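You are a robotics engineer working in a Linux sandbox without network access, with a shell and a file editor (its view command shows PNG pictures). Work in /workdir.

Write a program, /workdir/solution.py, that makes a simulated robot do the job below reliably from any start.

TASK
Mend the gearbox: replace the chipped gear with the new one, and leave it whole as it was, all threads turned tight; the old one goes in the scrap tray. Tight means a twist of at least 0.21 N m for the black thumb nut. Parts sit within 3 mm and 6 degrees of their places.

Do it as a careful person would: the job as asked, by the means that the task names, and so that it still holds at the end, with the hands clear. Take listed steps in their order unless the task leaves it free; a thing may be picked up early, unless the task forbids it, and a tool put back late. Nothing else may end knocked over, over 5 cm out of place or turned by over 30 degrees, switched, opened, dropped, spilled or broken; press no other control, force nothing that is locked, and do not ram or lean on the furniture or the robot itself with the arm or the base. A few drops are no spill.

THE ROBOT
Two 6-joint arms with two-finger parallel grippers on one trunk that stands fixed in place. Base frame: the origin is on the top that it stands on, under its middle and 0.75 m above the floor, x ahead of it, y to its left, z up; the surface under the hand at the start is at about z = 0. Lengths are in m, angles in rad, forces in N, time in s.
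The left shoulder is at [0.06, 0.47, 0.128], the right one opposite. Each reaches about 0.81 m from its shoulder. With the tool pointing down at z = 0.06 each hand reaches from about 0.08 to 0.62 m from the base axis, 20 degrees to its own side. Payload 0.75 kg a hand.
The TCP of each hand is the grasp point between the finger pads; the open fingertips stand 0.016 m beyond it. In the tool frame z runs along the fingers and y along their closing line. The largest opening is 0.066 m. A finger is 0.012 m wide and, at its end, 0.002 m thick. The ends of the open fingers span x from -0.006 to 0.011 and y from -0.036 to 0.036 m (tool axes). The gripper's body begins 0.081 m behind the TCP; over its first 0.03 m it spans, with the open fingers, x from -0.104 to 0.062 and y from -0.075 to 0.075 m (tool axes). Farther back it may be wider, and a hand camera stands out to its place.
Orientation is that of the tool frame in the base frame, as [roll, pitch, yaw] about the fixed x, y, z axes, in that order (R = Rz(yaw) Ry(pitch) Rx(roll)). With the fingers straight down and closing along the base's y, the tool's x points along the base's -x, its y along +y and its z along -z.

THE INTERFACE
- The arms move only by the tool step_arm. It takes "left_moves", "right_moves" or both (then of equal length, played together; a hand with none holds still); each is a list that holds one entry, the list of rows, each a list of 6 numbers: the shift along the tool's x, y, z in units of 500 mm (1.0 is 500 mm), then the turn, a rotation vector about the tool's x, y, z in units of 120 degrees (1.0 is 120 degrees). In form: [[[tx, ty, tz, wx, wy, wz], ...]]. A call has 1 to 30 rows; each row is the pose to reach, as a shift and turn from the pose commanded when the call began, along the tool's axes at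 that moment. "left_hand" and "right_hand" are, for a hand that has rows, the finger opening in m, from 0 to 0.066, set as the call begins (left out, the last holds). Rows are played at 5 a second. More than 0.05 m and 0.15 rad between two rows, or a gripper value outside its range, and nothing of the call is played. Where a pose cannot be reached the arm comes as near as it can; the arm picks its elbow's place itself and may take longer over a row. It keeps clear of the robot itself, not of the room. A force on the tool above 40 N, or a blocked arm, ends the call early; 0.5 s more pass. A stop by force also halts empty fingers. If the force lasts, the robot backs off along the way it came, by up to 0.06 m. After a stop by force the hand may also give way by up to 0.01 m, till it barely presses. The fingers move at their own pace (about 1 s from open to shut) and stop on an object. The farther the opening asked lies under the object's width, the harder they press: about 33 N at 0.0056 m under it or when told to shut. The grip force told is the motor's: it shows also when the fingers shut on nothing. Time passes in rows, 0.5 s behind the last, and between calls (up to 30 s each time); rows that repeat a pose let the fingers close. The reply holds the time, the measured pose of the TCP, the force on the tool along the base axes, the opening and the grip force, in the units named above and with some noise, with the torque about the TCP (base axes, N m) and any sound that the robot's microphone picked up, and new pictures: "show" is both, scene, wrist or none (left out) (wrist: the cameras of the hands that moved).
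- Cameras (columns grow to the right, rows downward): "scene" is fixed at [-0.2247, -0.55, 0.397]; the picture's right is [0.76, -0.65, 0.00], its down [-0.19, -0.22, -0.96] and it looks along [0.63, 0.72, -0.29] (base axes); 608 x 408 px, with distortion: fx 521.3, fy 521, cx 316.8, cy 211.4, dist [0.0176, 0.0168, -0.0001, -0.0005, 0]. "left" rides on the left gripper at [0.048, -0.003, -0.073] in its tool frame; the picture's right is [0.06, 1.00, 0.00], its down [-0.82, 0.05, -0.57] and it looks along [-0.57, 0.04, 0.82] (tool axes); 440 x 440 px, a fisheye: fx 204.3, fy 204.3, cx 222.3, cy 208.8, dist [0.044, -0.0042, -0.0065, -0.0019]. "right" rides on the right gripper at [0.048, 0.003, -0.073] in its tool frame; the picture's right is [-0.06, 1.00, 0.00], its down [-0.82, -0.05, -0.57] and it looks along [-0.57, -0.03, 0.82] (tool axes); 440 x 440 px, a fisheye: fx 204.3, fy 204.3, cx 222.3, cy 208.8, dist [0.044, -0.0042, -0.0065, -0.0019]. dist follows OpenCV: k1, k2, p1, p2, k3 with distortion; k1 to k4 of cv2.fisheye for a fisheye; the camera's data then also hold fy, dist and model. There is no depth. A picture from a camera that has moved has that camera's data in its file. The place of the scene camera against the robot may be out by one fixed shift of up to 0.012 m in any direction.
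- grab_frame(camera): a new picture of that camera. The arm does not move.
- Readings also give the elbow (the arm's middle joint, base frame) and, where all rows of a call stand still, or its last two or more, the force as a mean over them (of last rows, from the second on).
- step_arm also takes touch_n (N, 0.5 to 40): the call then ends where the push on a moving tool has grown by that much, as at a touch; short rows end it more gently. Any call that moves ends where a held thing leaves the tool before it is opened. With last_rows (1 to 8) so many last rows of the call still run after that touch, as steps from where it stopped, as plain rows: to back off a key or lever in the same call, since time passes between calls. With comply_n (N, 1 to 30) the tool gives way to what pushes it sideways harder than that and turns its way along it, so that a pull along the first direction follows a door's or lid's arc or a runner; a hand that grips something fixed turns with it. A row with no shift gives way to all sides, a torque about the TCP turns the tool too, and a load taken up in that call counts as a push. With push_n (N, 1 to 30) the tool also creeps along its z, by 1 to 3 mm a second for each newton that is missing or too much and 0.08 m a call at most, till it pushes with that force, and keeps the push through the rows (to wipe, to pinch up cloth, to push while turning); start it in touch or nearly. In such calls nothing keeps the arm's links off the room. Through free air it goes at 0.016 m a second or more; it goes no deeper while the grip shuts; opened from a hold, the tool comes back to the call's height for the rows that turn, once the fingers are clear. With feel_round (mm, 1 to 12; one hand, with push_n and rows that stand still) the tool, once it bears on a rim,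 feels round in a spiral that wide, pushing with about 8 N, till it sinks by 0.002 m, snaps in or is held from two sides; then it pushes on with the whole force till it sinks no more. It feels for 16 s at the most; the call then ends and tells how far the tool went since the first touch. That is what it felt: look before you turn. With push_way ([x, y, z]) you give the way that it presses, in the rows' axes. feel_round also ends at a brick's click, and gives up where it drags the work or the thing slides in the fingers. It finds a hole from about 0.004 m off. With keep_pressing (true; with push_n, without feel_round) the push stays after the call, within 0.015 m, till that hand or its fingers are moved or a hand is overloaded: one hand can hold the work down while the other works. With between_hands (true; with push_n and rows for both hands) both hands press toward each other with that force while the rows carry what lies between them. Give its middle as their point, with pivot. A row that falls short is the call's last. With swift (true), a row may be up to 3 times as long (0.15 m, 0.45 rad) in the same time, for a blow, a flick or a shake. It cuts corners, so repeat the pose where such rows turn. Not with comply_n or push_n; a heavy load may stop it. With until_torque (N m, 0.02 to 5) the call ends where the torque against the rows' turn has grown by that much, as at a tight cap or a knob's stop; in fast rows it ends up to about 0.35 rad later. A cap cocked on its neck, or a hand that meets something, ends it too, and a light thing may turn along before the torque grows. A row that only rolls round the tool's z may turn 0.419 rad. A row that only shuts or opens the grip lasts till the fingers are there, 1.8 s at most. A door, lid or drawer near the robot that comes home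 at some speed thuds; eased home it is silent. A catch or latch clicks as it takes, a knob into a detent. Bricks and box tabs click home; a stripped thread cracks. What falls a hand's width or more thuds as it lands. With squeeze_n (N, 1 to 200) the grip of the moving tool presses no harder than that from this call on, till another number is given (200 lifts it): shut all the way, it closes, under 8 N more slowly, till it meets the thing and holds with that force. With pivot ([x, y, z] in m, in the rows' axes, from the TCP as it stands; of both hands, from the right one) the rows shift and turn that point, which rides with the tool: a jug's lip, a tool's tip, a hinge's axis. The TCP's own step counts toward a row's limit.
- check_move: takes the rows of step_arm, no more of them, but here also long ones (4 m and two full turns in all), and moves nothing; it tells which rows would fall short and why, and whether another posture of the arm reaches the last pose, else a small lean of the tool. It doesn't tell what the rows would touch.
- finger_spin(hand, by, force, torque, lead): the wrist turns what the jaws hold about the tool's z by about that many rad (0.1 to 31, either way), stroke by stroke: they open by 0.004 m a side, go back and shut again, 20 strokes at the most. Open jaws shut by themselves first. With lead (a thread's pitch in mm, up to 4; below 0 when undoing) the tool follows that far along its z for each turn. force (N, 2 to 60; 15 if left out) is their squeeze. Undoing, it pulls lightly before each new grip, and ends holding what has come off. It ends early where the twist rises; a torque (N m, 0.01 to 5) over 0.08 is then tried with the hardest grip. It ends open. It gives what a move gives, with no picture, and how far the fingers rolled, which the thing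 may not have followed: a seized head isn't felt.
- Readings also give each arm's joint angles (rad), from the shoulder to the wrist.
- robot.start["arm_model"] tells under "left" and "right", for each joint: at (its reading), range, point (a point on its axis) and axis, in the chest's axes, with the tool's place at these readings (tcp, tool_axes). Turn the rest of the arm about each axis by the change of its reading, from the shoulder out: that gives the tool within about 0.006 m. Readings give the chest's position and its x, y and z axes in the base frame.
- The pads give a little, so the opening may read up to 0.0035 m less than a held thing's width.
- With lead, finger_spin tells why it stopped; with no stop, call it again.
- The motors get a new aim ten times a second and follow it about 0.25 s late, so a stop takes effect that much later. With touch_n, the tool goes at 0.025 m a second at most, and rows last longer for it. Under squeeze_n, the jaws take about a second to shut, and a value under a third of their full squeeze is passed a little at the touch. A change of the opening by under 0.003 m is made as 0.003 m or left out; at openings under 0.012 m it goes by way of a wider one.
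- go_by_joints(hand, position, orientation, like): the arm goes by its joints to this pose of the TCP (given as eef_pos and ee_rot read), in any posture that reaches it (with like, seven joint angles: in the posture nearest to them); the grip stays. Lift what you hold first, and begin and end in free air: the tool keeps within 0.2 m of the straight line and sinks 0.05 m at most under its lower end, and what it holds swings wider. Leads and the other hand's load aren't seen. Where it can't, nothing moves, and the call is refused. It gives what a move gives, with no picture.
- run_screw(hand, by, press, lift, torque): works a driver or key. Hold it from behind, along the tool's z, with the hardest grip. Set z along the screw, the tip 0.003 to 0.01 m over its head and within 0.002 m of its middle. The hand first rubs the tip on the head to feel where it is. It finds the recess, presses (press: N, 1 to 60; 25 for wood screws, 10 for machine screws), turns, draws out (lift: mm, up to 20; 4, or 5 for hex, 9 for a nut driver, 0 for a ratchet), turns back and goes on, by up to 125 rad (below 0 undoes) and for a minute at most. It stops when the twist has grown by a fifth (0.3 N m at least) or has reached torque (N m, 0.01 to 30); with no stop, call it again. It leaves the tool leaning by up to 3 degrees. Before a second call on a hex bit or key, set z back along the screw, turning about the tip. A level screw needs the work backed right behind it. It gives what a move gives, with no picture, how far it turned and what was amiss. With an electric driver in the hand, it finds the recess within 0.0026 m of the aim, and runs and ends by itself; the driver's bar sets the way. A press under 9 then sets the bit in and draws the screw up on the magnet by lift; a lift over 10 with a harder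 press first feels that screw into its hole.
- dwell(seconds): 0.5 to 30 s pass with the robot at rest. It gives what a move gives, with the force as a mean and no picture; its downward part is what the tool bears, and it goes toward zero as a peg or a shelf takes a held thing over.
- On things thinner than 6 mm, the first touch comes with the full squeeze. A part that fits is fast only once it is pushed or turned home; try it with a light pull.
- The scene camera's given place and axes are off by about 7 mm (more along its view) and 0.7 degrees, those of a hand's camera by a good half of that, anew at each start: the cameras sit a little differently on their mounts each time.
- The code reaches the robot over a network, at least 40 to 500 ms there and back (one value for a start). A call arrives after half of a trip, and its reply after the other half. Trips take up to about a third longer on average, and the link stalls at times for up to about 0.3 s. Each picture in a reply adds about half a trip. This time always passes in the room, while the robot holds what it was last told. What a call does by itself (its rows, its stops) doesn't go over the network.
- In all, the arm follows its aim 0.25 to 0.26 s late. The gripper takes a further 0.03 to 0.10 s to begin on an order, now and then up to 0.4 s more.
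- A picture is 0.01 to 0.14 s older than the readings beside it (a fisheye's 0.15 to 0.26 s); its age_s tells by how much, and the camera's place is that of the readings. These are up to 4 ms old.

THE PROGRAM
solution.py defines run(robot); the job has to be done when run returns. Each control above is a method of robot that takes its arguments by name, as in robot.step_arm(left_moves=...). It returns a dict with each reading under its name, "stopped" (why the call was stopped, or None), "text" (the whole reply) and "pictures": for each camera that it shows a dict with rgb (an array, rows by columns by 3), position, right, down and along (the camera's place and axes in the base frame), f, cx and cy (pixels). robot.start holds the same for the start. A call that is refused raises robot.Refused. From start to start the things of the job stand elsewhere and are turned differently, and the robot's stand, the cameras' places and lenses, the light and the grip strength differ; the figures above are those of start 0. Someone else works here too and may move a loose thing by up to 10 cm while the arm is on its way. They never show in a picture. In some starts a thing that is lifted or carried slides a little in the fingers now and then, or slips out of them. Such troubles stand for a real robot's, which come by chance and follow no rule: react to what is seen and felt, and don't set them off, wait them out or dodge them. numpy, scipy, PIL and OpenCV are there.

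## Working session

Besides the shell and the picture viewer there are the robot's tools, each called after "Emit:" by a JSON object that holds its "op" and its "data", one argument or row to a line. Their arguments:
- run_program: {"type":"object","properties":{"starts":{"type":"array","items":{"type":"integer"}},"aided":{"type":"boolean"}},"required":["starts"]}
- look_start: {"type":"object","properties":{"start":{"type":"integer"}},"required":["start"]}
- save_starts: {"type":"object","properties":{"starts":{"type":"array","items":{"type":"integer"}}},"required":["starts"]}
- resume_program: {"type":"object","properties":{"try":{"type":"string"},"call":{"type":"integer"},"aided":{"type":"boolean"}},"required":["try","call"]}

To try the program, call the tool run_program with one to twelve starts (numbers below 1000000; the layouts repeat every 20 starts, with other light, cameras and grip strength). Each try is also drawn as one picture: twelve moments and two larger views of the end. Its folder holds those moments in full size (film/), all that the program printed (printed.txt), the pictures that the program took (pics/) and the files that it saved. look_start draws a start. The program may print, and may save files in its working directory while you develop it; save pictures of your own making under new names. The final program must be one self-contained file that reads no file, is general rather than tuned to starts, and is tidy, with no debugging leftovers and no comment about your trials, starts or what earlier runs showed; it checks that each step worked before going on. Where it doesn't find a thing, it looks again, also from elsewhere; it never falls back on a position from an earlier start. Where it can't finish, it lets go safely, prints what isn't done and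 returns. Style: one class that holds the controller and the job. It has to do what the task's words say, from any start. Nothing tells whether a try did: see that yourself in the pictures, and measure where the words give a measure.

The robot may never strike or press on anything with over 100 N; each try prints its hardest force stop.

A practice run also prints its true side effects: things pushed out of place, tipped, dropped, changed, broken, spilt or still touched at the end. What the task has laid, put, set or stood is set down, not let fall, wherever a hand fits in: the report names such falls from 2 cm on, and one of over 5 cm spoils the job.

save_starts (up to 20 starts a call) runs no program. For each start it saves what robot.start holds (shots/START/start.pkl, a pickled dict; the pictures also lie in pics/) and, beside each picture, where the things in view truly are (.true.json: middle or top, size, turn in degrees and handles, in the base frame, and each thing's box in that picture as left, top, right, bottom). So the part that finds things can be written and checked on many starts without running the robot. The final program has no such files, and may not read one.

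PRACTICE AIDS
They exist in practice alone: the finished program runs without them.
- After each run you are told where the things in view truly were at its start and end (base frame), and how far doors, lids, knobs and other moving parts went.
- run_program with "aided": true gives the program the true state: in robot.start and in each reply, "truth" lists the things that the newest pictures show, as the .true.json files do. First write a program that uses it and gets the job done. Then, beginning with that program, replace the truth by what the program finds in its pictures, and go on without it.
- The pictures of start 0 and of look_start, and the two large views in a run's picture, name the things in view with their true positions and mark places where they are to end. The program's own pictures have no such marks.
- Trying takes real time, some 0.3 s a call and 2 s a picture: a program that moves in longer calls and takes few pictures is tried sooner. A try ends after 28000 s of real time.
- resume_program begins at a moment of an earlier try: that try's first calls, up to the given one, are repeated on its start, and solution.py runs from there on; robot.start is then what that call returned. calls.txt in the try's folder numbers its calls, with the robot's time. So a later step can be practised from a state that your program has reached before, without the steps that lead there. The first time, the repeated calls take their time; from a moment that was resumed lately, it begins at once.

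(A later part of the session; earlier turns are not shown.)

```bash
cd /workdir && ls && cmp solution.py job.py && wc -l solution.py src/*.py && ls runs | tail -15 && ls runs/035_start818 && ls runs/035_start818/pics | wc -l && cat runs/035_start818/printed.txt
```

```text
__pycache__
a1.py
a10.py
a11.py
a12.py
a13.py
a14.py
a15.py
a16.py
a17.py
a18.py
a19.py
a2.py
a20.py
a21.py
a22.py
a23.py
a24.py
a25.py
a26.py
a27.py
a28.py
a29.py
a3.py
a30.py
a31.py
a32.py
a33.py
a34.py
a35.py
a4.py
a5.py
a6.py
a7.py
a8.py
a9.py
ba.py
build.sh
calls.py
charts.py
dd.py
dev.py
drops.py
e1.py
e2.py
e3.py
e4.py
e5.py
e6.py
e7.py
e8.py
e9.py
ed.py
ev.sh
exp.py
far.pkl
faults.py
gz.py
hist.py
job.py
job_v1.py
job_v2.py
job_v3.py
job_v4.py
job_v5.py
job_v6.py
job_v7.py
job_v8.py
kin.py
lg.sh
lin.pkl
mont.py
mounts.pkl
off.py
pics
plot.py
pnp.pkl
probe.py
probe2.py
probe3.py
runs
shots
show.py
side.pkl
solution.py
src
src_v2
src_v3
src_v4
src_v5
start0
tr.py
tumble.py
tw.py
txt.py
v
vis.py
  1741 solution.py
   141 src/10_geometry.py
   339 src/20_vision.py
   366 src/30_parts.py
   248 src/50_control.py
   102 src/55_calibration.py
    98 src/60_planning.py
    78 src/65_finding.py
   234 src/70_handling.py
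   135 src/80_job.py
  3482 total
034_start802
034_start805
034_start807
034_start808
034_start809
035_start810
035_start811
035_start812
035_start813
035_start814
035_start815
035_start816
035_start817
035_start818
035_start819
calls.txt
film
film.png
pics
printed.txt
solution.py
498
Trying again: the left thumb nut jams on its thread.
Trying again: the left thumb nut is nowhere to be seen.
Trying again: the left thumb nut is not where it was.
Trying again: the left thumb nut is nowhere to be seen.
Trying again: the left arm is held up on its way.
Stopped: the left arm is held up on its way. Not done: put on the left thumb nut, retighten the right thumb nut, retighten the left thumb nut.
```

```bash
cd /workdir && cat src/70*.py
```

```text
    # ------------------------------------------------------------ handling parts

    def foot(self, arm):
        """Height of the held part's underside."""
        return (self.tool(arm) @ arm.grip)[2, 3]

    def home_in(self, arm, part, lost=False):
        """Hovers over a part until it is seen right under the fingers; gives the grasp, or None."""
        goal = self.grasp_pose(arm, part)
        for attempt in range(4):
            self.travel(arm, self.hover_pose(part, goal), 0.001, opening=OPEN)
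            if part.fitted:
                found = match_on_pin(self.look(arm), part, part.pose)
            elif over_pin(part):
                found = match_caught(self.look(arm), part, part.pose)
            else:
                floor = at_cells(self.heights_without(part), part.pose[:2, 3])
                match_loose = match_any_way if lost or is_fallen(part.pose) else match_lying
                found = match_loose(self.look(arm), part, part.pose, floor)
            if found.score > part.least_score:
                part.pose = found.pose
            elif not part.fitted:
                break
            if over_pin(part):
                part.pose[2, 3] = max(part.pose[2, 3], part.seat[2, 3])
            last, goal = goal, self.grasp_pose(arm, part, goal if attempt else None)
            if norm(difference(goal, last)[:3]) < 0.008 and norm(difference(goal, last)[3:]) < 0.33:
                return goal
        return None

    def lower_onto(self, arm, part, offset=0.0):
        """Lowers the open fingers round a part."""
        goal = self.home_in(arm, part)
        if goal is None:
            raise RuntimeError(f"the {part.name} is not where it was")
        goal = goal @ frame([offset, 0, 0])
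        self.move(arm, goal @ frame([0, 0, -0.02]), 0.006, opening=opening_for(part))
        self.trim(arm, goal @ frame([0, 0, -0.02]), GRIP_POINT, 0.002)
        for _ in range(3):
            if self.move(arm, goal @ frame([0, 0, -0.007]), 0.004):
                self.move(arm, above(goal, 0.0005), 0.003)
            if (self.tool(arm) - goal)[2, 3] < 0.006:
                self.trim(arm, goal, GRIP_POINT, 0.0012)
            miss = (self.tool(arm) - goal)[:3] @ np.r_[GRIP_POINT, 1]
            if norm(miss[:2]) < 0.002 and abs(miss[2]) < 0.0027:
                return
        if norm(miss) > 0.004:
            tips = [[0, side * self.gap(arm) / 2, TIP] for side in (-1, 1)]
            self.snags.extend(apply(self.tool(arm), tips))
            raise RuntimeError(f"the fingers do not get down round the {part.name}")

    def lift(self, arm, part):
        """Lifts the part that the fingers have shut on."""
        if not self.grips(arm, part):
            raise RuntimeError(f"the fingers missed the {part.name}")
        if part.fitted and part.teeth:
            part.seat = level(part.seat[:3, 3], yaw_of(part.pose))
        arm.held, arm.grip, part.fitted = part, inv(self.tool(arm)) @ part.pose, False
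        arm.grip[1, 3] = 0
        self.rise(arm, 0.16 if part.pose[2, 3] > 0.03 else 0.06)
        self.measure_grip(arm)

    def pick(self, arm, part):
        if part.sort == "nut" and norm((part.pose - part.seat)[:3, 3]) < THREAD_LENGTH + 0.002:
            self.unscrew(arm, part)
        else:
            self.lower_onto(arm, part)
            self.set_fingers(arm, 0, squeeze_n=200)
        self.lift(arm, part)

    def sink(self, arm, z, force):
        """Lets the held part down under a light push; tells whether it got to the height z."""
        for _ in range(6):
            before = self.foot(arm)
            self.press(arm, force, np.zeros(int(np.clip((before - z) / 0.002 + 4, 5, 30))))
            if self.foot(arm) < z + 0.002 or self.foot(arm) > before - 0.0007:
                break
        return self.foot(arm) < z + 0.002

    def let_go(self, arm, part):
        """Eases off, opens the fingers and backs away; returns a picture of the part."""
        if arm.held:
            arm.held, part.pose = None, self.tool(arm) @ arm.grip
            self.step(arm, [[0, 0, -0.003, 0, 0, 0]])
        self.step(arm, [[0, 0, -0.002, 0, 0, 0]] * 4, 2 * part.radius + 0.013)
        self.rise(arm, self.tool(arm)[2, 3] + 0.04)
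        self.set_fingers(arm, OPEN)
        return self.look(arm)

    def put_down(self, arm, goal):
        """Sets the held part down with the tool at the goal; returns a picture of it."""
        part, position = arm.held, (goal @ arm.grip)[:3, 3]
        floor = underside(part, goal @ arm.grip)
        self.travel(arm, above(goal, 0.045))
        self.measure_grip(arm)
        self.move(arm, above(goal, floor - underside(part, goal @ arm.grip) + 0.01), 0.005)
        self.sink(arm, position[2] - 0.001, 4)
        if self.foot(arm) > position[2] + 0.008:
            self.bare[disc(position, 0.04)] = 0
            raise RuntimeError(f"something lies where the {part.name} was to go")
        view = self.let_go(arm, part)
        found = match_lying(view, part, part.pose, floor)
        if is_crosswise(arm.grip) or found.score < part.least_score:
            self.search(part)
        else:
            part.pose = found.pose
        return view

    def seat_pose(self, arm):
        """The tool pose that puts the held part in its seat, turned as it was."""
        part = arm.held
        yaw = -arm.side * np.pi / 2
        if part.sort == "nut":
            yaw = self.bearing(arm, part.seat[:3, 3]) + SWING - 0.1
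        turn = yaw_of(inv(part.seat) @ downward([0, 0, 0], yaw) @ arm.grip)
        if part.teeth or part.sort == "plate":
            turn -= wrap(turn, 2 * np.pi / (part.teeth or 2))
        return part.seat @ level([0, 0, 0], turn) @ inv(arm.grip)

    def mesh(self, gear, view):
        """Turns a gear's seat so that its teeth fit between those of its mate, if that is on."""
        for mate in self.parts:
            if gear.teeth and mate.teeth and mate.fitted and mate.seat[2, 3] == gear.seat[2, 3]:
                found = match_on_pin(view, mate, mate.pose)
                if found.score > mate.least_score:
                    mate.pose = found.pose
                way = np.sign(mate.seat[1, 3]) * np.pi / 2
                phase = way - (np.pi + mate.teeth * (way + yaw_of(mate.pose))) / gear.teeth
                gear.seat = level(gear.seat[:3, 3], phase)

    def slip_on(self, arm):
        """Slips the held part over its shaft or stud and down to where it comes to rest."""
        part = arm.held
        seat, clear = part.seat[2, 3], part.pin_top - part.seat[2, 3]
        rest = seat + THREAD_LENGTH * (part.sort == "nut")
        self.travel(arm, above(self.seat_pose(arm), clear + 0.016))
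        for attempt in range(4):
            self.mesh(part, self.measure_grip(arm))
            goal = self.seat_pose(arm)
            if not is_square(arm.grip):
                raise RuntimeError(f"the {part.name} has slid in the fingers")
            self.move(arm, above(goal, clear + 0.008), 0.003)
            turn_within = 0.004 if part.sort == "plate" else 0.015
            self.trim(arm, goal, arm.grip[:3, 3], 0.0005, turn_within, tries=8)
            entered = self.sink(arm, max(rest, part.pin_top - 0.01), 3)
            if not entered and attempt:
                self.press(arm, 4, np.zeros(5), feel_round=3)
                entered = self.foot(arm) < part.pin_top - 0.003
            if entered and not self.sink(arm, rest, 6) and part.teeth:
                self.press(arm, 8, 3.5 / part.teeth * np.sin(np.linspace(0, 4 * np.pi, 29)))
                self.sink(arm, rest, 10)
            if self.foot(arm) < rest + 0.002:
                return
            self.rise(arm, goal[2, 3] + clear + 0.024)
        raise RuntimeError(f"the {part.name} does not go on")

    # ------------------------------------------------------------ the thumb nuts

    @staticmethod
    def wrist(arm):
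        """The wrist's roll, growing in the way that tightens."""
        return arm.q[5] * np.sign(arm.axes[5] @ arm.tool[:3, 2])

    def roll(self, arm, angle, opening=None, pace=0.38, **options):
        """Sets the fingers, then rolls the wrist alone; returns how far it went."""
        count, start = int(abs(angle) / pace) + 1, self.wrist(arm)
        rows = [[0, 0, 0, 0, 0, angle * k / count] for k in range(opening is None, count + 1)]
        self.step(arm, rows, opening, **options)
        return self.wrist(arm) - start

    def straddle(self, arm, nut):
        """Lowers the open fingers round the nut, with the wrist's axis on the stud's."""
        self.lower_onto(arm, nut, GRIP_POINT[0])
        self.step(arm, [[0, 0, -0.003, 0, 0, 0]])

    def regrip(self, arm, nut, way):
        """Opens the fingers, winds the wrist back and centres it on the nut again."""
        self.roll(arm, -way * SWING - self.wrist(arm), 2 * nut.radius + 0.011)
        height = (nut.pose[2, 3] + NUT_Z) / 2 + TIP + 0.003
        goal = downward([*nut.seat[:2, 3], height], heading(self.tool(arm)))
        if norm(self.tool(arm)[:2, 2]) > 0.03:
            self.move(arm, goal)
        for _ in range(4):
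            high = self.tool(arm)[2, 3] - goal[2, 3]
            if abs(high) > 0.0025:
                self.step(arm, [[0, 0, high, 0, 0, 0]])
        self.trim(arm, goal, np.zeros(3), 0.0012)

    def stroke(self, arm, nut, way, **options):
        """Turns the nut as far as the wrist goes; way 1 tightens."""
        self.regrip(arm, nut, way)
        turned = self.roll(arm, 2 * way * SWING, 0, **options)
        if not self.reply["stopped"] and not self.grips(arm, nut):
            raise RuntimeError(f"the fingers missed the {nut.name}")
        nut.pose = above(nut.pose, -turned * THREAD_PITCH / (2 * np.pi))
        nut.pose[2, 3] = np.clip(nut.pose[2, 3], NUT_Z, NUT_Z + THREAD_LENGTH)

    def unscrew(self, arm, nut):
        """Turns the nut off its thread; ends with the fingers shut on it."""
        self.straddle(arm, nut)
        nut.pose, nut.fitted = nut.seat, False
        for count in range(1, 24):
            self.stroke(arm, nut, -1, squeeze_n=200)
            if count * SWING / np.pi > THREAD_LENGTH / THREAD_PITCH + 1:
                pose = self.tool(arm)
                self.move(arm, above(pose, 0.006), 0.002)
                if self.tool(arm)[2, 3] > pose[2, 3] + 0.0025:
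                    nut.pose = self.tool(arm) @ inv(pose) @ nut.pose
                    return
        raise RuntimeError(f"the {nut.name} does not come off")

    def tighten(self, arm, nut):
        """Turns the nut on in small steps with the hardest grip; tells whether it is tight."""
        self.regrip(arm, nut, 1)
        self.set_fingers(arm, 0, squeeze_n=200)
        twists, borne = [0.0], 0.0
        while len(twists) < 20 and borne < TWIST_AIM and max(twists[:-9], default=0) < 0.2:
            self.step(arm, [[0, 0, 0, 0, 0, 0.07]] * 3)
            twists.append(self.reply[arm.name + "_ft_torque"][2])
            borne = max(borne, np.mean(twists[-2:]))
        return borne > TWIST_LEAST

    def screw_down(self, arm, nut):
        """Starts the held nut on its thread, runs it down and tightens it."""
        self.press(arm, 3, np.linspace(0, SWING - self.wrist(arm), 28)[1:])
        arm.held, nut.pose = None, above(nut.seat, THREAD_LENGTH - THREAD_PITCH / 2)
        for _ in range(20):
            self.stroke(arm, nut, 1, squeeze_n=20, until_torque=0.12)
            if self.reply["stopped"] and self.tighten(arm, nut):
                if nut.pose[2, 3] > NUT_Z + 0.002:
                    raise RuntimeError(f"the {nut.name} jams on its thread")
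                return
        raise RuntimeError(f"the {nut.name} does not get tight")
```

```bash
cd /workdir && cat src/80*.py
```

```text
    # ------------------------------------------------------------ the job

    def get_ready(self):
        views = []
        for name in ("right", "left"):
            self.calibrate(self.arms[name])
            views += self.survey(self.arms[name])
        self.chart_tall_things()
        if not self.spot_tray(views):
            self.search_tray()
        if not self.spot(self.new_gear, views):
            self.search(self.new_gear)
        self.relay = self.free_spot(self.stack[-1], downward(GRIP_POINT, 0), *self.arms.values())

    def park(self, arm, *takers):
        self.put_down(arm, self.free_spot(arm.held, arm.grip, arm, *takers))

    def fetch(self, part, destination):
        """Gets a part squarely into a hand that reaches its destination, maybe via the table."""
        direct = self.arm_for(part.pose, destination)
        arm, taker = direct or self.arm_for(part.pose), direct or self.arm_for(destination)
        self.pick(arm, part)
        if arm is not taker or not is_square(arm.grip):
            self.park(arm, taker)
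            self.pick(taker, part)
        return taker

    def take_off(self, part):
        if part.pose[2, 3] > 0.008:
            arm = self.arm_for(part.pose)
            self.pick(arm, part)
            self.park(arm)

    def in_tray(self, part):
        return (np.abs(apply(inv(self.tray), part.pose[:3, 3])) < [0.03, 0.045, 0.004]).all()

    def scrap(self, part):
        if not self.in_tray(part):
            arm = self.fetch(part, self.tray)
            self.search_tray()
            bearing = self.bearing(arm, self.tray[:3, 3])
            yaw = bearing + wrap(yaw_of(self.tray) - bearing, np.pi)
            view = self.put_down(arm, laying(part, arm.grip, self.tray[:3, 3], yaw))
            if not self.spot_tray([view]):
                self.search_tray()
        if not self.in_tray(part):
            raise RuntimeError(f"the {part.name} missed the tray")

    def put_on(self, part):
        if part.sort == "nut" or norm((part.pose - part.seat)[:3, 3]) > 0.0015:
            arm = self.fetch(part, part.seat)
            self.slip_on(arm)
            if part.sort == "nut":
                self.screw_down(arm, part)
            found = match_on_pin(self.let_go(arm, part), part, part.seat)
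            if found.score < part.least_score:
                raise RuntimeError(f"the {part.name} does not show in its seat")
            part.pose = found.pose
        part.fitted = True

    def retighten(self, nut):
        """Goes over a nut again once both are on."""
        arm = self.arm_for(nut.pose)
        self.straddle(arm, nut)
        if not any(self.tighten(arm, nut) for _ in range(3)):
            raise RuntimeError(f"the {nut.name} does not get tight")
        self.let_go(arm, nut)

    def recover(self, part):
        """After a mishap, gets the part to lie upright in a known place, and the hand empty."""
        arm = self.active
        if arm.held:
            self.rise(arm, 0.16)
            self.park(arm)
        else:
            self.set_fingers(arm, max(self.gap(arm), 2 * part.radius + 0.014), squeeze_n=200)
            self.rise(arm, 0.16)
            self.search(part)
        for _ in range(6):
            if not is_fallen(part.pose):
                return
            arm = self.arm_for(part.pose)
            self.pick(arm, part)
            self.park(arm)
        raise RuntimeError(f"the {part.name} does not come upright")

    def steps(self):
        *others, chipped = self.stack
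        return ([(self.take_off, part) for part in others] + [(self.scrap, chipped)]
                + [(self.put_on, part) for part in [self.new_gear] + others[::-1]]
                + [(self.retighten, part) for part in others[::-1] if part.sort == "nut"])

    def carry_out(self, step, part):
        for tries_left in range(RETRIES, -1, -1):
            try:
                if tries_left < RETRIES:
                    self.recover(part)
                return step(part)
            except (RuntimeError, self.robot.Refused) as mishap:
                if not tries_left:
                    raise
                print(f"Trying again: {mishap}.")

    def give_up(self):
        """Sets down what is held, on a free spot or else where it is, and takes the hand away."""
        arm = self.active
        with suppress(RuntimeError, self.robot.Refused):
            if arm.held:
                self.recover(arm.held)
        with suppress(RuntimeError, self.robot.Refused):
            if arm.held:
                self.sink(arm, 0, 4)
        with suppress(RuntimeError, self.robot.Refused):
            arm.held = None
            self.set_fingers(arm, self.gap(arm) + 0.014, squeeze_n=200)
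            self.rise(arm, 0.16)
            self.rest(arm)

    def mend(self):
        steps = self.steps()
        try:
            self.get_ready()
            while steps:
                self.carry_out(*steps[0])
                del steps[0]
            self.rest(self.active)
            print("The gearbox is mended.")
        except (RuntimeError, self.robot.Refused) as mishap:
            left = [f"{step.__name__.replace('_', ' ')} the {part.name}" for step, part in steps]
            print(f"Stopped: {mishap}. Not done: {', '.join(left) or 'take the hands clear'}.")
            self.give_up()


def run(robot):
    GearboxRepair(robot).mend()
```

```bash
cd /workdir && cat src/50*.py src/60*.py src/65*.py
```

```text
# ---------------------------------------------------------------- the controller

OPEN = 0.066
TRAVEL_Z = 0.17
REACH = ([0.02, 0.13, 0.17, 0.25], [0.595, 0.565, 0.55, 0.5])  # by height, from the shoulder
SWING = 1.9  # how far the wrist is rolled either way
GRIP_POINT = np.array([0.003, 0, TIP + 0.004])  # where a held part's frame lies in the tool's
PINCH_POINT = GRIP_POINT - [0, 0, 0.006]  # where the fingertips pinch it
TWIST_AIM, TWIST_LEAST = 0.42, 0.35  # N m as read, which includes the wrist's friction
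LEAN_AHEAD, LEAN_BACK = 0.62, -0.87  # the hand's pitch when it takes a fallen part, and lays it
RETRIES = 5
SHIFT_UNIT, TURN_UNIT = 0.5, np.radians(120)


def opening_for(part):
    return min(OPEN, 2 * part.radius + 0.016)


def is_square(grip):
    return grip[2, 2] < -np.cos(0.14) and norm(grip[:3, 3] - GRIP_POINT) < 0.007


def is_crosswise(grip):
    return is_fallen(downward([0, 0, 0], 0) @ grip)


def laying(part, grip, position, yaw):
    """The tool pose that lays a part flat or, if it is held crosswise, turned on by a quarter."""
    if not is_crosswise(grip):
        return level(position, yaw - heading(inv(grip))) @ inv(grip)
    tool = downward(position, yaw) @ pitched(LEAN_BACK) @ frame(-PINCH_POINT)
    return above(tool, position[2] - underside(part, tool @ grip))


def upright_grasps(arm, part):
    """Tool poses for taking a part, and their drawbacks."""
    square = -arm.side * np.pi / 2
    turns, pitches = np.arange(72) * np.pi / 36, (0, 0.35, -0.35)
    if over_pin(part):
        turns, pitches = np.array([square - yaw_of(part.pose)]), (0,)
    elif part.sort == "plate":
        turns = np.array([square, -square])
    if part.teeth:  # a finger spans two teeth
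        period = (2 - part.teeth % 2) * np.pi / part.teeth
        turns += wrap(np.pi / part.teeth + np.pi / 2 - turns, period)
    turns, pitches = np.array(list(product(turns, pitches))).T
    tools = [part.pose @ downward([0, 0, 0.006], turn) @ pitched(pitch) @ frame(-PINCH_POINT)
             for turn, pitch in zip(turns, pitches)]
    return np.array(tools), 2 * (pitches != 0) + 1.5 * (turns != square) * (part.sort == "plate")


def crosswise_grasps(part):
    """The same for a fallen part: across a level diameter, best leaning toward its top."""
    x, y = part.pose[:2, 2]
    middle = apply(part.pose, [0, 0, 0.6 * part.height]) - [0, 0, 0.002 * np.hypot(x, y)]
    turns = np.arange(0, 6.2, np.pi / 18 if is_upside_down(part.pose) else np.pi)
    turns, pitches = np.array(list(product(turns, np.linspace(-0.5, 1, 4) * LEAN_AHEAD))).T
    tools = [downward(middle, np.arctan2(y, x) + turn) @ pitched(pitch) @ frame(-PINCH_POINT)
             for turn, pitch in zip(turns, pitches)]
    wrong_way = (turns != 0) * np.hypot(x, y) * (part.under_marks is not None)
    return np.array(tools), LEAN_AHEAD - pitches + 0.8 * wrong_way


class GearboxRepair:
    """The controller of both arms, and the job."""

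    def __init__(self, robot):
        self.robot = robot
        self.reply = robot.start
        self.arms = {name: self.make_arm(name) for name in ("left", "right")}
        self.stack = make_parts()
        self.new_gear = make_gear("new gear", 25, -1, 1)
        self.new_gear.fitted, self.new_gear.pose = False, None
        self.fixed_gear = make_gear("fixed gear", 19, 1, 1)
        self.parts = self.stack + [self.new_gear, self.fixed_gear]
        self.bare, self.seen = np.zeros((2, *CELLS.shape[:2]))
        self.active = self.arms["left"]
        self.snags = []
        self.base = self.tall = self.tray = self.relay = None
        self.read_joints()

    def make_arm(self, name):
        model = self.robot.start["arm_model"][name]
        chest = np.round(self.robot.start["chest position"], 3)
        tool_axes = Rotation.from_matrix(np.transpose(model["tool_axes"])).as_matrix()
        limits = np.array(model["range"])[JOINTS].T + [[0.03], [-0.03]]
        limits[0, 2] = 0.33
        arm = Record(name=name, side=1 if name == "left" else -1, limits=limits,
                     zero=np.array(model["at"])[JOINTS], axes=unit(np.array(model["axis"])[JOINTS]),
                     points=np.array(model["point"])[JOINTS] + chest,
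                     tool=frame(model["tcp"] + chest, tool_axes), stand=np.eye(4),
                     errors=np.zeros(len(ERROR_SIZE)), sightings=[], wind=np.zeros(6),
                     held=None, grip=None)
        arm.mount = inv(arm.tool) @ make_view(self.robot.start["pictures"][name]).read
        return arm

    # ------------------------------------------------------------ readings and moves

    def call(self, control, **arguments):
        self.reply = getattr(self.robot, control)(**arguments)
        self.read_joints()
        return self.reply

    def read_joints(self):
        """The joint and the pose readings are both rounded, so their mean is used."""
        for name, arm in self.arms.items():
            q = np.array(self.reply[name + "_joint angles"])[JOINTS]
            axes = Rotation.from_euler("xyz", self.reply[name + "_ee_rot"]).as_matrix()
            arm.q = (q + joints_for(arm, frame(self.reply[name + "_eef_pos"], axes), q)) / 2

    def gap(self, arm):
        return self.reply[arm.name + "_finger_gap"]

    def grips(self, arm, part):
        return -0.002 < 2 * part.radius - self.gap(arm) < (0.012 if part.teeth else 0.005)

    @staticmethod
    def tool(arm):
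        return chain(arm, arm.q, arm.errors)[0]

    def step(self, arm, rows, opening=None, **options):
        """Plays rows in m and rad along the tool's axes; tells whether they ran to their end."""
        rows = np.asarray(rows) / np.repeat([SHIFT_UNIT, TURN_UNIT], 3)
        options[arm.name + "_moves"] = [rows.tolist()]
        if opening is not None:
            options[arm.name + "_hand"] = float(min(opening, OPEN))
        start = arm.q
        stopped = self.call("step_arm", **options)["stopped"]
        wind = np.where(np.abs(arm.q - start) > 0.003, np.sign(arm.q - start) * DEAD_BAND, arm.wind)
        arm.wind = np.zeros(6) if stopped else wind
        if arm.held and ("left the tool" in str(stopped) or not self.grips(arm, arm.held)):
            part, arm.held = arm.held, None
            part.pose = self.tool(arm) @ arm.grip
            raise RuntimeError(f"the {part.name} slipped out of the fingers")
        return not stopped

    def play(self, arm, path, **options):
        """Plays a path of joint angles, leading each joint by its dead band."""
        for begin in range(0, len(path), 30):
            start, rows = arm.q, []
            origin, wind, aim = inv(chain(arm, start + arm.wind)[0]), arm.wind, start
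            for q in path[begin:begin + 30]:
                moves = np.abs(q - aim) > 0.0004 + 0.1 * DEAD_BAND
                wind = np.where(moves, np.sign(q - aim) * DEAD_BAND, wind)
                aim = np.where(moves, q, aim)
                rows.append(difference(origin @ chain(arm, aim + wind)[0], np.eye(4)))
            if not self.step(arm, rows, **options):
                return False
            followed = (arm.q - start) * np.sign(wind) > 0.003
            arm.wind = np.where(followed, wind, np.clip(aim + wind - arm.q, -DEAD_BAND, DEAD_BAND))
        return True

    def line(self, arm, goal, pace=0.02, start=None):
        """Joint path along a straight line, slowing down at its end."""
        q = arm.q if start is None else start
        pose = chain(arm, q, arm.errors)[0]
        shift = goal[:3, 3] - pose[:3, 3]
        swing = self.wrist_turn(arm, goal) - self.wrist_turn(arm, pose)
        lean = rotvec(rot([0, 0, -swing]) @ goal[:3, :3] @ pose[:3, :3].T)
        count = int(max(norm(shift) / pace, (abs(swing) + norm(lean)) / 0.1)) + 1
        shares = np.arange(1.0, count + 1)
        if norm(shift) / count > 0.006 or abs(swing) > 0.1:
            shares = np.r_[0.3, shares[:-1], count - 0.4, count - 0.1, count]
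        path = []
        for share in shares / count:
            axes = rot([0, 0, swing * share]) @ rot(lean * share) @ pose[:3, :3]
            q = joints_for(arm, frame(pose[:3, 3] + shift * share, axes), q, arm.errors)
            path.append(q)
        return path

    @staticmethod
    def shoulder(arm):
        return apply(arm.stand, arm.points[1] + arm.errors[12:15])

    def bearing(self, arm, positions):
        """The heading from the arm's shoulder to one position or many."""
        x, y = ((positions - self.shoulder(arm)) @ arm.stand[:3, :2]).T
        return np.arctan2(y, x) + rotvec(arm.stand[:3, :3])[2]

    def wrist_turn(self, arm, pose):
        """The pose's heading, counted so that it never passes the wrist's stop."""
        bearing = self.bearing(arm, pose[:3, 3])
        return bearing + wrap(heading(pose) - bearing)

    def reach(self, arm, poses):
        """How far tool poses lie beyond the arm's reach; negative if within."""
        wrists = (poses @ [*WRIST, 1])[..., :3]
        return (norm((wrists - self.shoulder(arm))[..., :2], axis=-1)
                - np.interp(wrists[..., 2] + WRIST[2], *REACH))

    def move(self, arm, goal, pace=0.02, **options):
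        return self.play(arm, self.line(arm, goal, pace), **options)

    def travel(self, arm, goal, slack=0.0, **options):
        """Goes to the goal, if it is far then over the top, with the other arm out of the way.

        With slack, it stays that far within its reach, and as near as it gets is near enough.
        """
        if arm is not self.active:
            self.rest(self.active)
            self.active = arm
        for pace in (0.025, 0.012, 0.006):
            pose, path, stops = self.tool(arm), [], [goal]
            if norm((goal - pose)[:2, 3]) > 0.03 or abs(wrap(heading(goal) - heading(pose))) > 0.3:
                stops[:0] = [downward([*end[:2, 3], TRAVEL_Z], heading(end)) for end in (pose, goal)
                             if end[2, 3] < TRAVEL_Z - 0.012]
            for stop in stops:
                inward = unit((self.shoulder(arm) - stop[:3, 3]) * [1, 1, 0])
                stop = frame(inward * max(0, self.reach(arm, stop) + slack)) @ stop
                path += self.line(arm, stop, pace, path[-1] if path else None)
            ran = self.play(arm, path, **options)
            if ran and (slack or norm((self.tool(arm) - stop)[:3, 3]) < 0.02):
                return
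        raise RuntimeError(f"the {arm.name} arm is held up on its way")

    def rest(self, arm):
        self.travel(arm, arm.stand @ downward([0.26, arm.side * 0.45, 0.25], -arm.side * 0.5))

    def trim(self, arm, goal, point, within, turn_within=0.03, tries=5):
        """Brings a point of the tool onto its goal sideways with the easy-going wrist alone."""
        for _ in range(tries):
            pose, jacobian, _ = chain(arm, arm.q, arm.errors)
            miss = np.r_[(apply(goal, point) - apply(pose, point))[:2], difference(goal, pose)[5]]
            if norm(miss[:2]) < within and abs(miss[2]) < turn_within:
                return
            jacobian[:3] += np.cross(jacobian[3:].T, pose[:3, :3] @ point).T
            step = np.linalg.solve(jacobian[[0, 1, 5], 3:], miss)
            self.play(arm, [arm.q + np.r_[0, 0, 0, np.clip(0.8 * step, -0.03, 0.03)]])

    def rise(self, arm, z):
        """Draws the tool straight up to a height, at a pace that a snag can stop."""
        goal = above(self.tool(arm), z - self.tool(arm)[2, 3])
        for _ in range(6):
            path = self.line(arm, goal, 0.005)
            if self.tool(arm)[2, 3] > chain(arm, path[-1], arm.errors)[0][2, 3] - 0.008:
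                return
            self.play(arm, path)
        raise RuntimeError(f"the {arm.name} hand does not come free")

    def press(self, arm, force, turns, **options):
        """Presses straight down for as many rows as there are turns about the vertical."""
        down = -self.tool(arm)[2, :3]
        self.step(arm, [[0, 0, 0, *(down * turn)] for turn in turns], push_n=force,
                  push_way=down.tolist(), **options)

    def set_fingers(self, arm, opening, **options):
        self.step(arm, np.zeros((1, 6)), opening, **options)

    # ------------------------------------------------------------ room on the table

    def chart_tall_things(self):
        """Charts the heights of the leaning leaflet, the mast and the shoulders with their feet."""
        left, right = (self.shoulder(self.arms[name]) * [1, 1, 0] for name in ("left", "right"))
        self.base = level((left + right) / 2, np.arctan2(*((left - right)[:2] * [-1, 1])))
        self.base = self.base @ frame([-self.active.points[0, 0], 0, 0])
        taken = ~opened(self.bare > 0.5, 0.024)
        big = opened(taken & (np.abs(CELLS) > np.add(BASE, 0.01)).any(2), 0.15)
        self.tall = 0.02 * big + 2.5 * distances(~big)
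        self.tall += 0.03 * (disc(left, 0.125) | disc(right, 0.125))
        self.tall[disc(left, 0.08) | disc(right, 0.08)] = 1
        for x in (-0.01, -0.06):
            self.tall[disc(apply(self.base, [x, 0, 0]), 0.05)] = 1

    def others(self, part):
        return [other for other in self.parts if other is not part and other.pose is not None]

    def heights_without(self, part):
        """Chart of the heights of the tray, the gearbox and all other parts."""
        solids = moved([prism(oblong(0.055, 0.07), 0, 0.028, UNSEEN),
                        prism(oblong(0.048, 0.063), 0, 0, UNSEEN)], self.tray) + fixed_solids()
        for other in sorted(self.others(part), key=lambda each: each.pose[2, 3]):
            solids += moved(other.solids, other.pose)
        return relief(solids)

    def obstacles(self, part):
        """The same with the tall things, what is not bare wood, and what the fingers have met."""
        odd = cv2.medianBlur((self.bare < 0.5).astype(np.uint8), 5) > 0
        odd &= (np.abs(CELLS) > BASE).any(2)
        if part.pose[2, 3] < 0.04:
            odd &= ~cells_under(part, 0.014)
        snags = [disc(snag, 0.008) * (snag[2] + 0.006) for snag in self.snags]
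        return np.max([self.heights_without(part), self.tall, 0.02 * odd] + snags, axis=0)

    def rate(self, arm, part, tools, load=np.zeros((0, 4))):
        """For each tool pose, the room round the hand when open for the part, and a cost."""
        discs = np.vstack([hand_discs(opening_for(part)), load])
        gaps = np.c_[clearances(self.obstacles(part), tools, discs), 0.01 - self.reach(arm, tools)]
        swing = np.abs(wrap(heading(tools) - self.bearing(arm, tools[:, :3, 3])))
        leaning_back = np.maximum(-tools[:, 2, 0], 0)
        wrist_too_straight = leaning_back * np.cos(swing) > 0.4
        gaps[wrist_too_straight | (swing > SWING - 0.15 - 0.25 * leaning_back)] = -1
        lowest = (tools[:, 2, :3] @ discs[:-len(load) or None, :3].T).min(1) + tools[:, 2, 3]
        return gaps.min(1), (np.exp(-gaps / 0.007).sum(1) + 300 * np.maximum(0.003 - lowest, 0)
                             + 0.01 * np.abs(wrap(heading(tools) + arm.side * np.pi / 2)))

    def grasp_pose(self, arm, part, like=None):
        """The best tool pose for taking the part, if need be among those like a given one."""
        tools, costs = crosswise_grasps(part) if is_fallen(part.pose) else upright_grasps(arm, part)
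        costs += self.rate(arm, part, tools)[1]
        if like is not None:
            costs += 1e3 * (norm((tools - like)[:, :3, :3], axis=(1, 2)) > 0.45)
        return tools[costs.argmin()]

    def hover_pose(self, part, grasp):
        """The lowest pose over a grasp from which the wide open hand can safely look at it."""
        tools = np.array([above(grasp @ frame([0, 0, -0.04]), z) for z in np.arange(0, 0.1, 0.01)])
        room = clearances(self.heights_without(part), tools, hand_discs(OPEN)).min(1)
        return tools[np.minimum(room, 0.003).argmax()]

    def free_spot(self, part, grip, *arms):
        """The first arm's tool pose for laying the part where there is room for all the arms."""
        spots = CELLS[::2, ::2][self.bare[::2, ::2] > 0.5]
        x, y, _ = apply(inv(self.base), np.c_[spots, np.zeros(len(spots))]).T
        spans = np.array([norm(spots - self.shoulder(arm)[:2], axis=1) for arm in arms])
        usable = (x > 0.03) & (np.abs(y) < 0.54) & (spots[:, 0] < 0.2)
        usable &= (spans.min(0) > 0.2) & (spans.max(0) < 0.55)
        drawback = (0.02 * norm(spots, axis=1) + 0.1 * np.maximum(spans.max(0) - 0.48, 0)
                    + 0.15 * np.maximum(0.2 - np.hypot(x, y), 0)
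                    + 0.5 * np.maximum(spots[:, 0] - 0.07, 0))
        spots, drawback, room = spots[usable], drawback[usable], 0.026
        yaws = np.arange(12) * np.pi / 6
        tools = spread_over(spots, [laying(part, grip, [0, 0, 0], yaw) for yaw in yaws])
        load = footprint(part)
        load[:, :3] = apply(grip, load[:, :3])
        for arm in arms[::-1]:
            rooms, costs = np.reshape(self.rate(arm, part, tools, load), (2, -1, len(yaws)))
            room = np.minimum(room, rooms[np.arange(len(spots)), costs.argmin(1)])
        if arms[0] is arms[-1] and self.stack[-1].fitted:
            margin = 0.045 + footprint(part)[-1].sum()
            for kept_free in (self.relay, self.new_gear.pose):
                room = np.minimum(room, norm(spots - kept_free[:2, 3], axis=1) - margin)
        best = np.argmax(room - drawback)
        if room[best] < -0.002:
            raise RuntimeError(f"there is no room to put the {part.name} down")
        return tools[len(yaws) * best + costs[best].argmin()]

    def arm_for(self, *poses):
        """The arm that reaches all of these part poses best, or None if neither does."""
        tools = [downward([*pose[:2, 3], 0.15 if pose[2, 3] > 0.03 else 0.06], 0) for pose in poses]
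        strains = {}
        for name, arm in self.arms.items():
            strain = max(self.reach(arm, tool) for tool in tools)
            if strain < 0 or len(poses) == 1:
                strains[name] = strain - 0.012 * (arm is self.active and strain < 0)
        return self.arms[min(strains, key=strains.get)] if strains else None

    # ------------------------------------------------------------ finding things

    def spot(self, part, views):
        """Looks closely at what resembles the part in the pictures; tells whether it was there."""
        allowed = np.any([disc(self.shoulder(arm), 0.64) for arm in self.arms.values()], axis=0)
        allowed &= (self.tall == 0) & ~disc([0, SHAFT_Y], 0.022) & ~disc([0, -SHAFT_Y], 0.03)
        for other in self.others(part):
            if "plate" not in (part.sort, other.sort):
                allowed &= ~disc(other.pose[:, 3], 0.012)
        last, heights = part.pose, self.heights_without(part)
        options = [option for view in views for option in scan(view, part, allowed, heights)]
        if last is not None and part.side_tilts:
            table = allowed & (heights == 0)
            options += [option for view in views for option in scan_on_side(view, part, table)]
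        options = [option for option in options if at_cells(allowed, option.pose[:2, 3])]
        for pose in best_apart([each.pose for each in options], [each.score for each in options]):
            part.pose = pose
            grasp = self.home_in(self.arm_for(pose), part, lost=True)
            if grasp is not None and at_cells(allowed, part.pose[:2, 3]):
                return True
        part.pose = last
        return False

    def views_around(self, position):
        """Pictures of a place from one side after another, then of the whole table."""
        arm, room = self.arm_for(frame([*position[:2], 0])), distances(self.tall > 0)
        for swing in (0, 1.4, -1.4):
            goal = downward([*position[:2], TRAVEL_Z], self.bearing(arm, position) + swing)
            while at_cells(room, goal[:2, 3]) < 0.08 and abs(goal[0, 3]) > 0.07:
                goal[0, 3] *= 0.95
            yield [self.look_from(arm, goal)]
        for yaw in (np.pi / 2, 0.3):
            for other in sorted(self.arms.values(), key=lambda each: each is not self.active):
                yield self.survey(other, yaw)

    def on_its_pin(self, part, view):
        """Whether the part sits on its shaft or stud, at its seat or caught higher up."""
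        heights = np.arange(0, part.pin_top - part.seat[2, 3], 0.003)
        best = max((match_caught(view, part, above(part.seat, z)) for z in heights),
                   key=lambda option: option.score - 50 * norm((option.pose - part.seat)[:2, 3]))
        if best.score > part.least_score:
            part.pose = best.pose
        return best.score > part.least_score

    def search(self, part):
        """Finds a part that is not where it was thought to be."""
        last = np.zeros(3) if part.pose is None else part.pose[:3, 3]
        near_pin = over_pin(part, 0.015)
        for views in self.views_around(last):
            if near_pin and self.on_its_pin(part, views[0]) or self.spot(part, views):
                return
        raise RuntimeError(f"the {part.name} is nowhere to be seen")

    def spot_tray(self, views):
        """Takes the tray's pose from the pictures; tells whether one of them shows it whole."""
        best = min((patch for view in views for patch in red_patches(view)),
                   key=lambda patch: patch.miss, default=Record(miss=1))
        if best.miss < 0.06:
            self.tray = best.pose
        return best.miss < 0.018

    def search_tray(self):
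        last = np.array([0, -0.25, 0]) if self.tray is None else self.tray[:3, 3]
        if not any(self.spot_tray(views) for views in self.views_around(last)):
            raise RuntimeError("the scrap tray is nowhere to be seen")

    def measure_grip(self, arm):
        """Sees how the held part really lies in the fingers; returns the picture."""
        view, tool, part = self.look(arm), self.tool(arm), arm.held
        if is_crosswise(arm.grip):
            return view
        found = likelier(part, *(match(view, part, tool @ arm.grip, spread, tool[:3, :3])
                                 for spread in (HELD, HELD_ASKEW)))
        if found.score < 0.7 * part.least_score:
            raise RuntimeError(f"the {part.name} does not show in the fingers")
        part.pose, arm.grip = found.pose, inv(tool) @ found.pose
        return view
```

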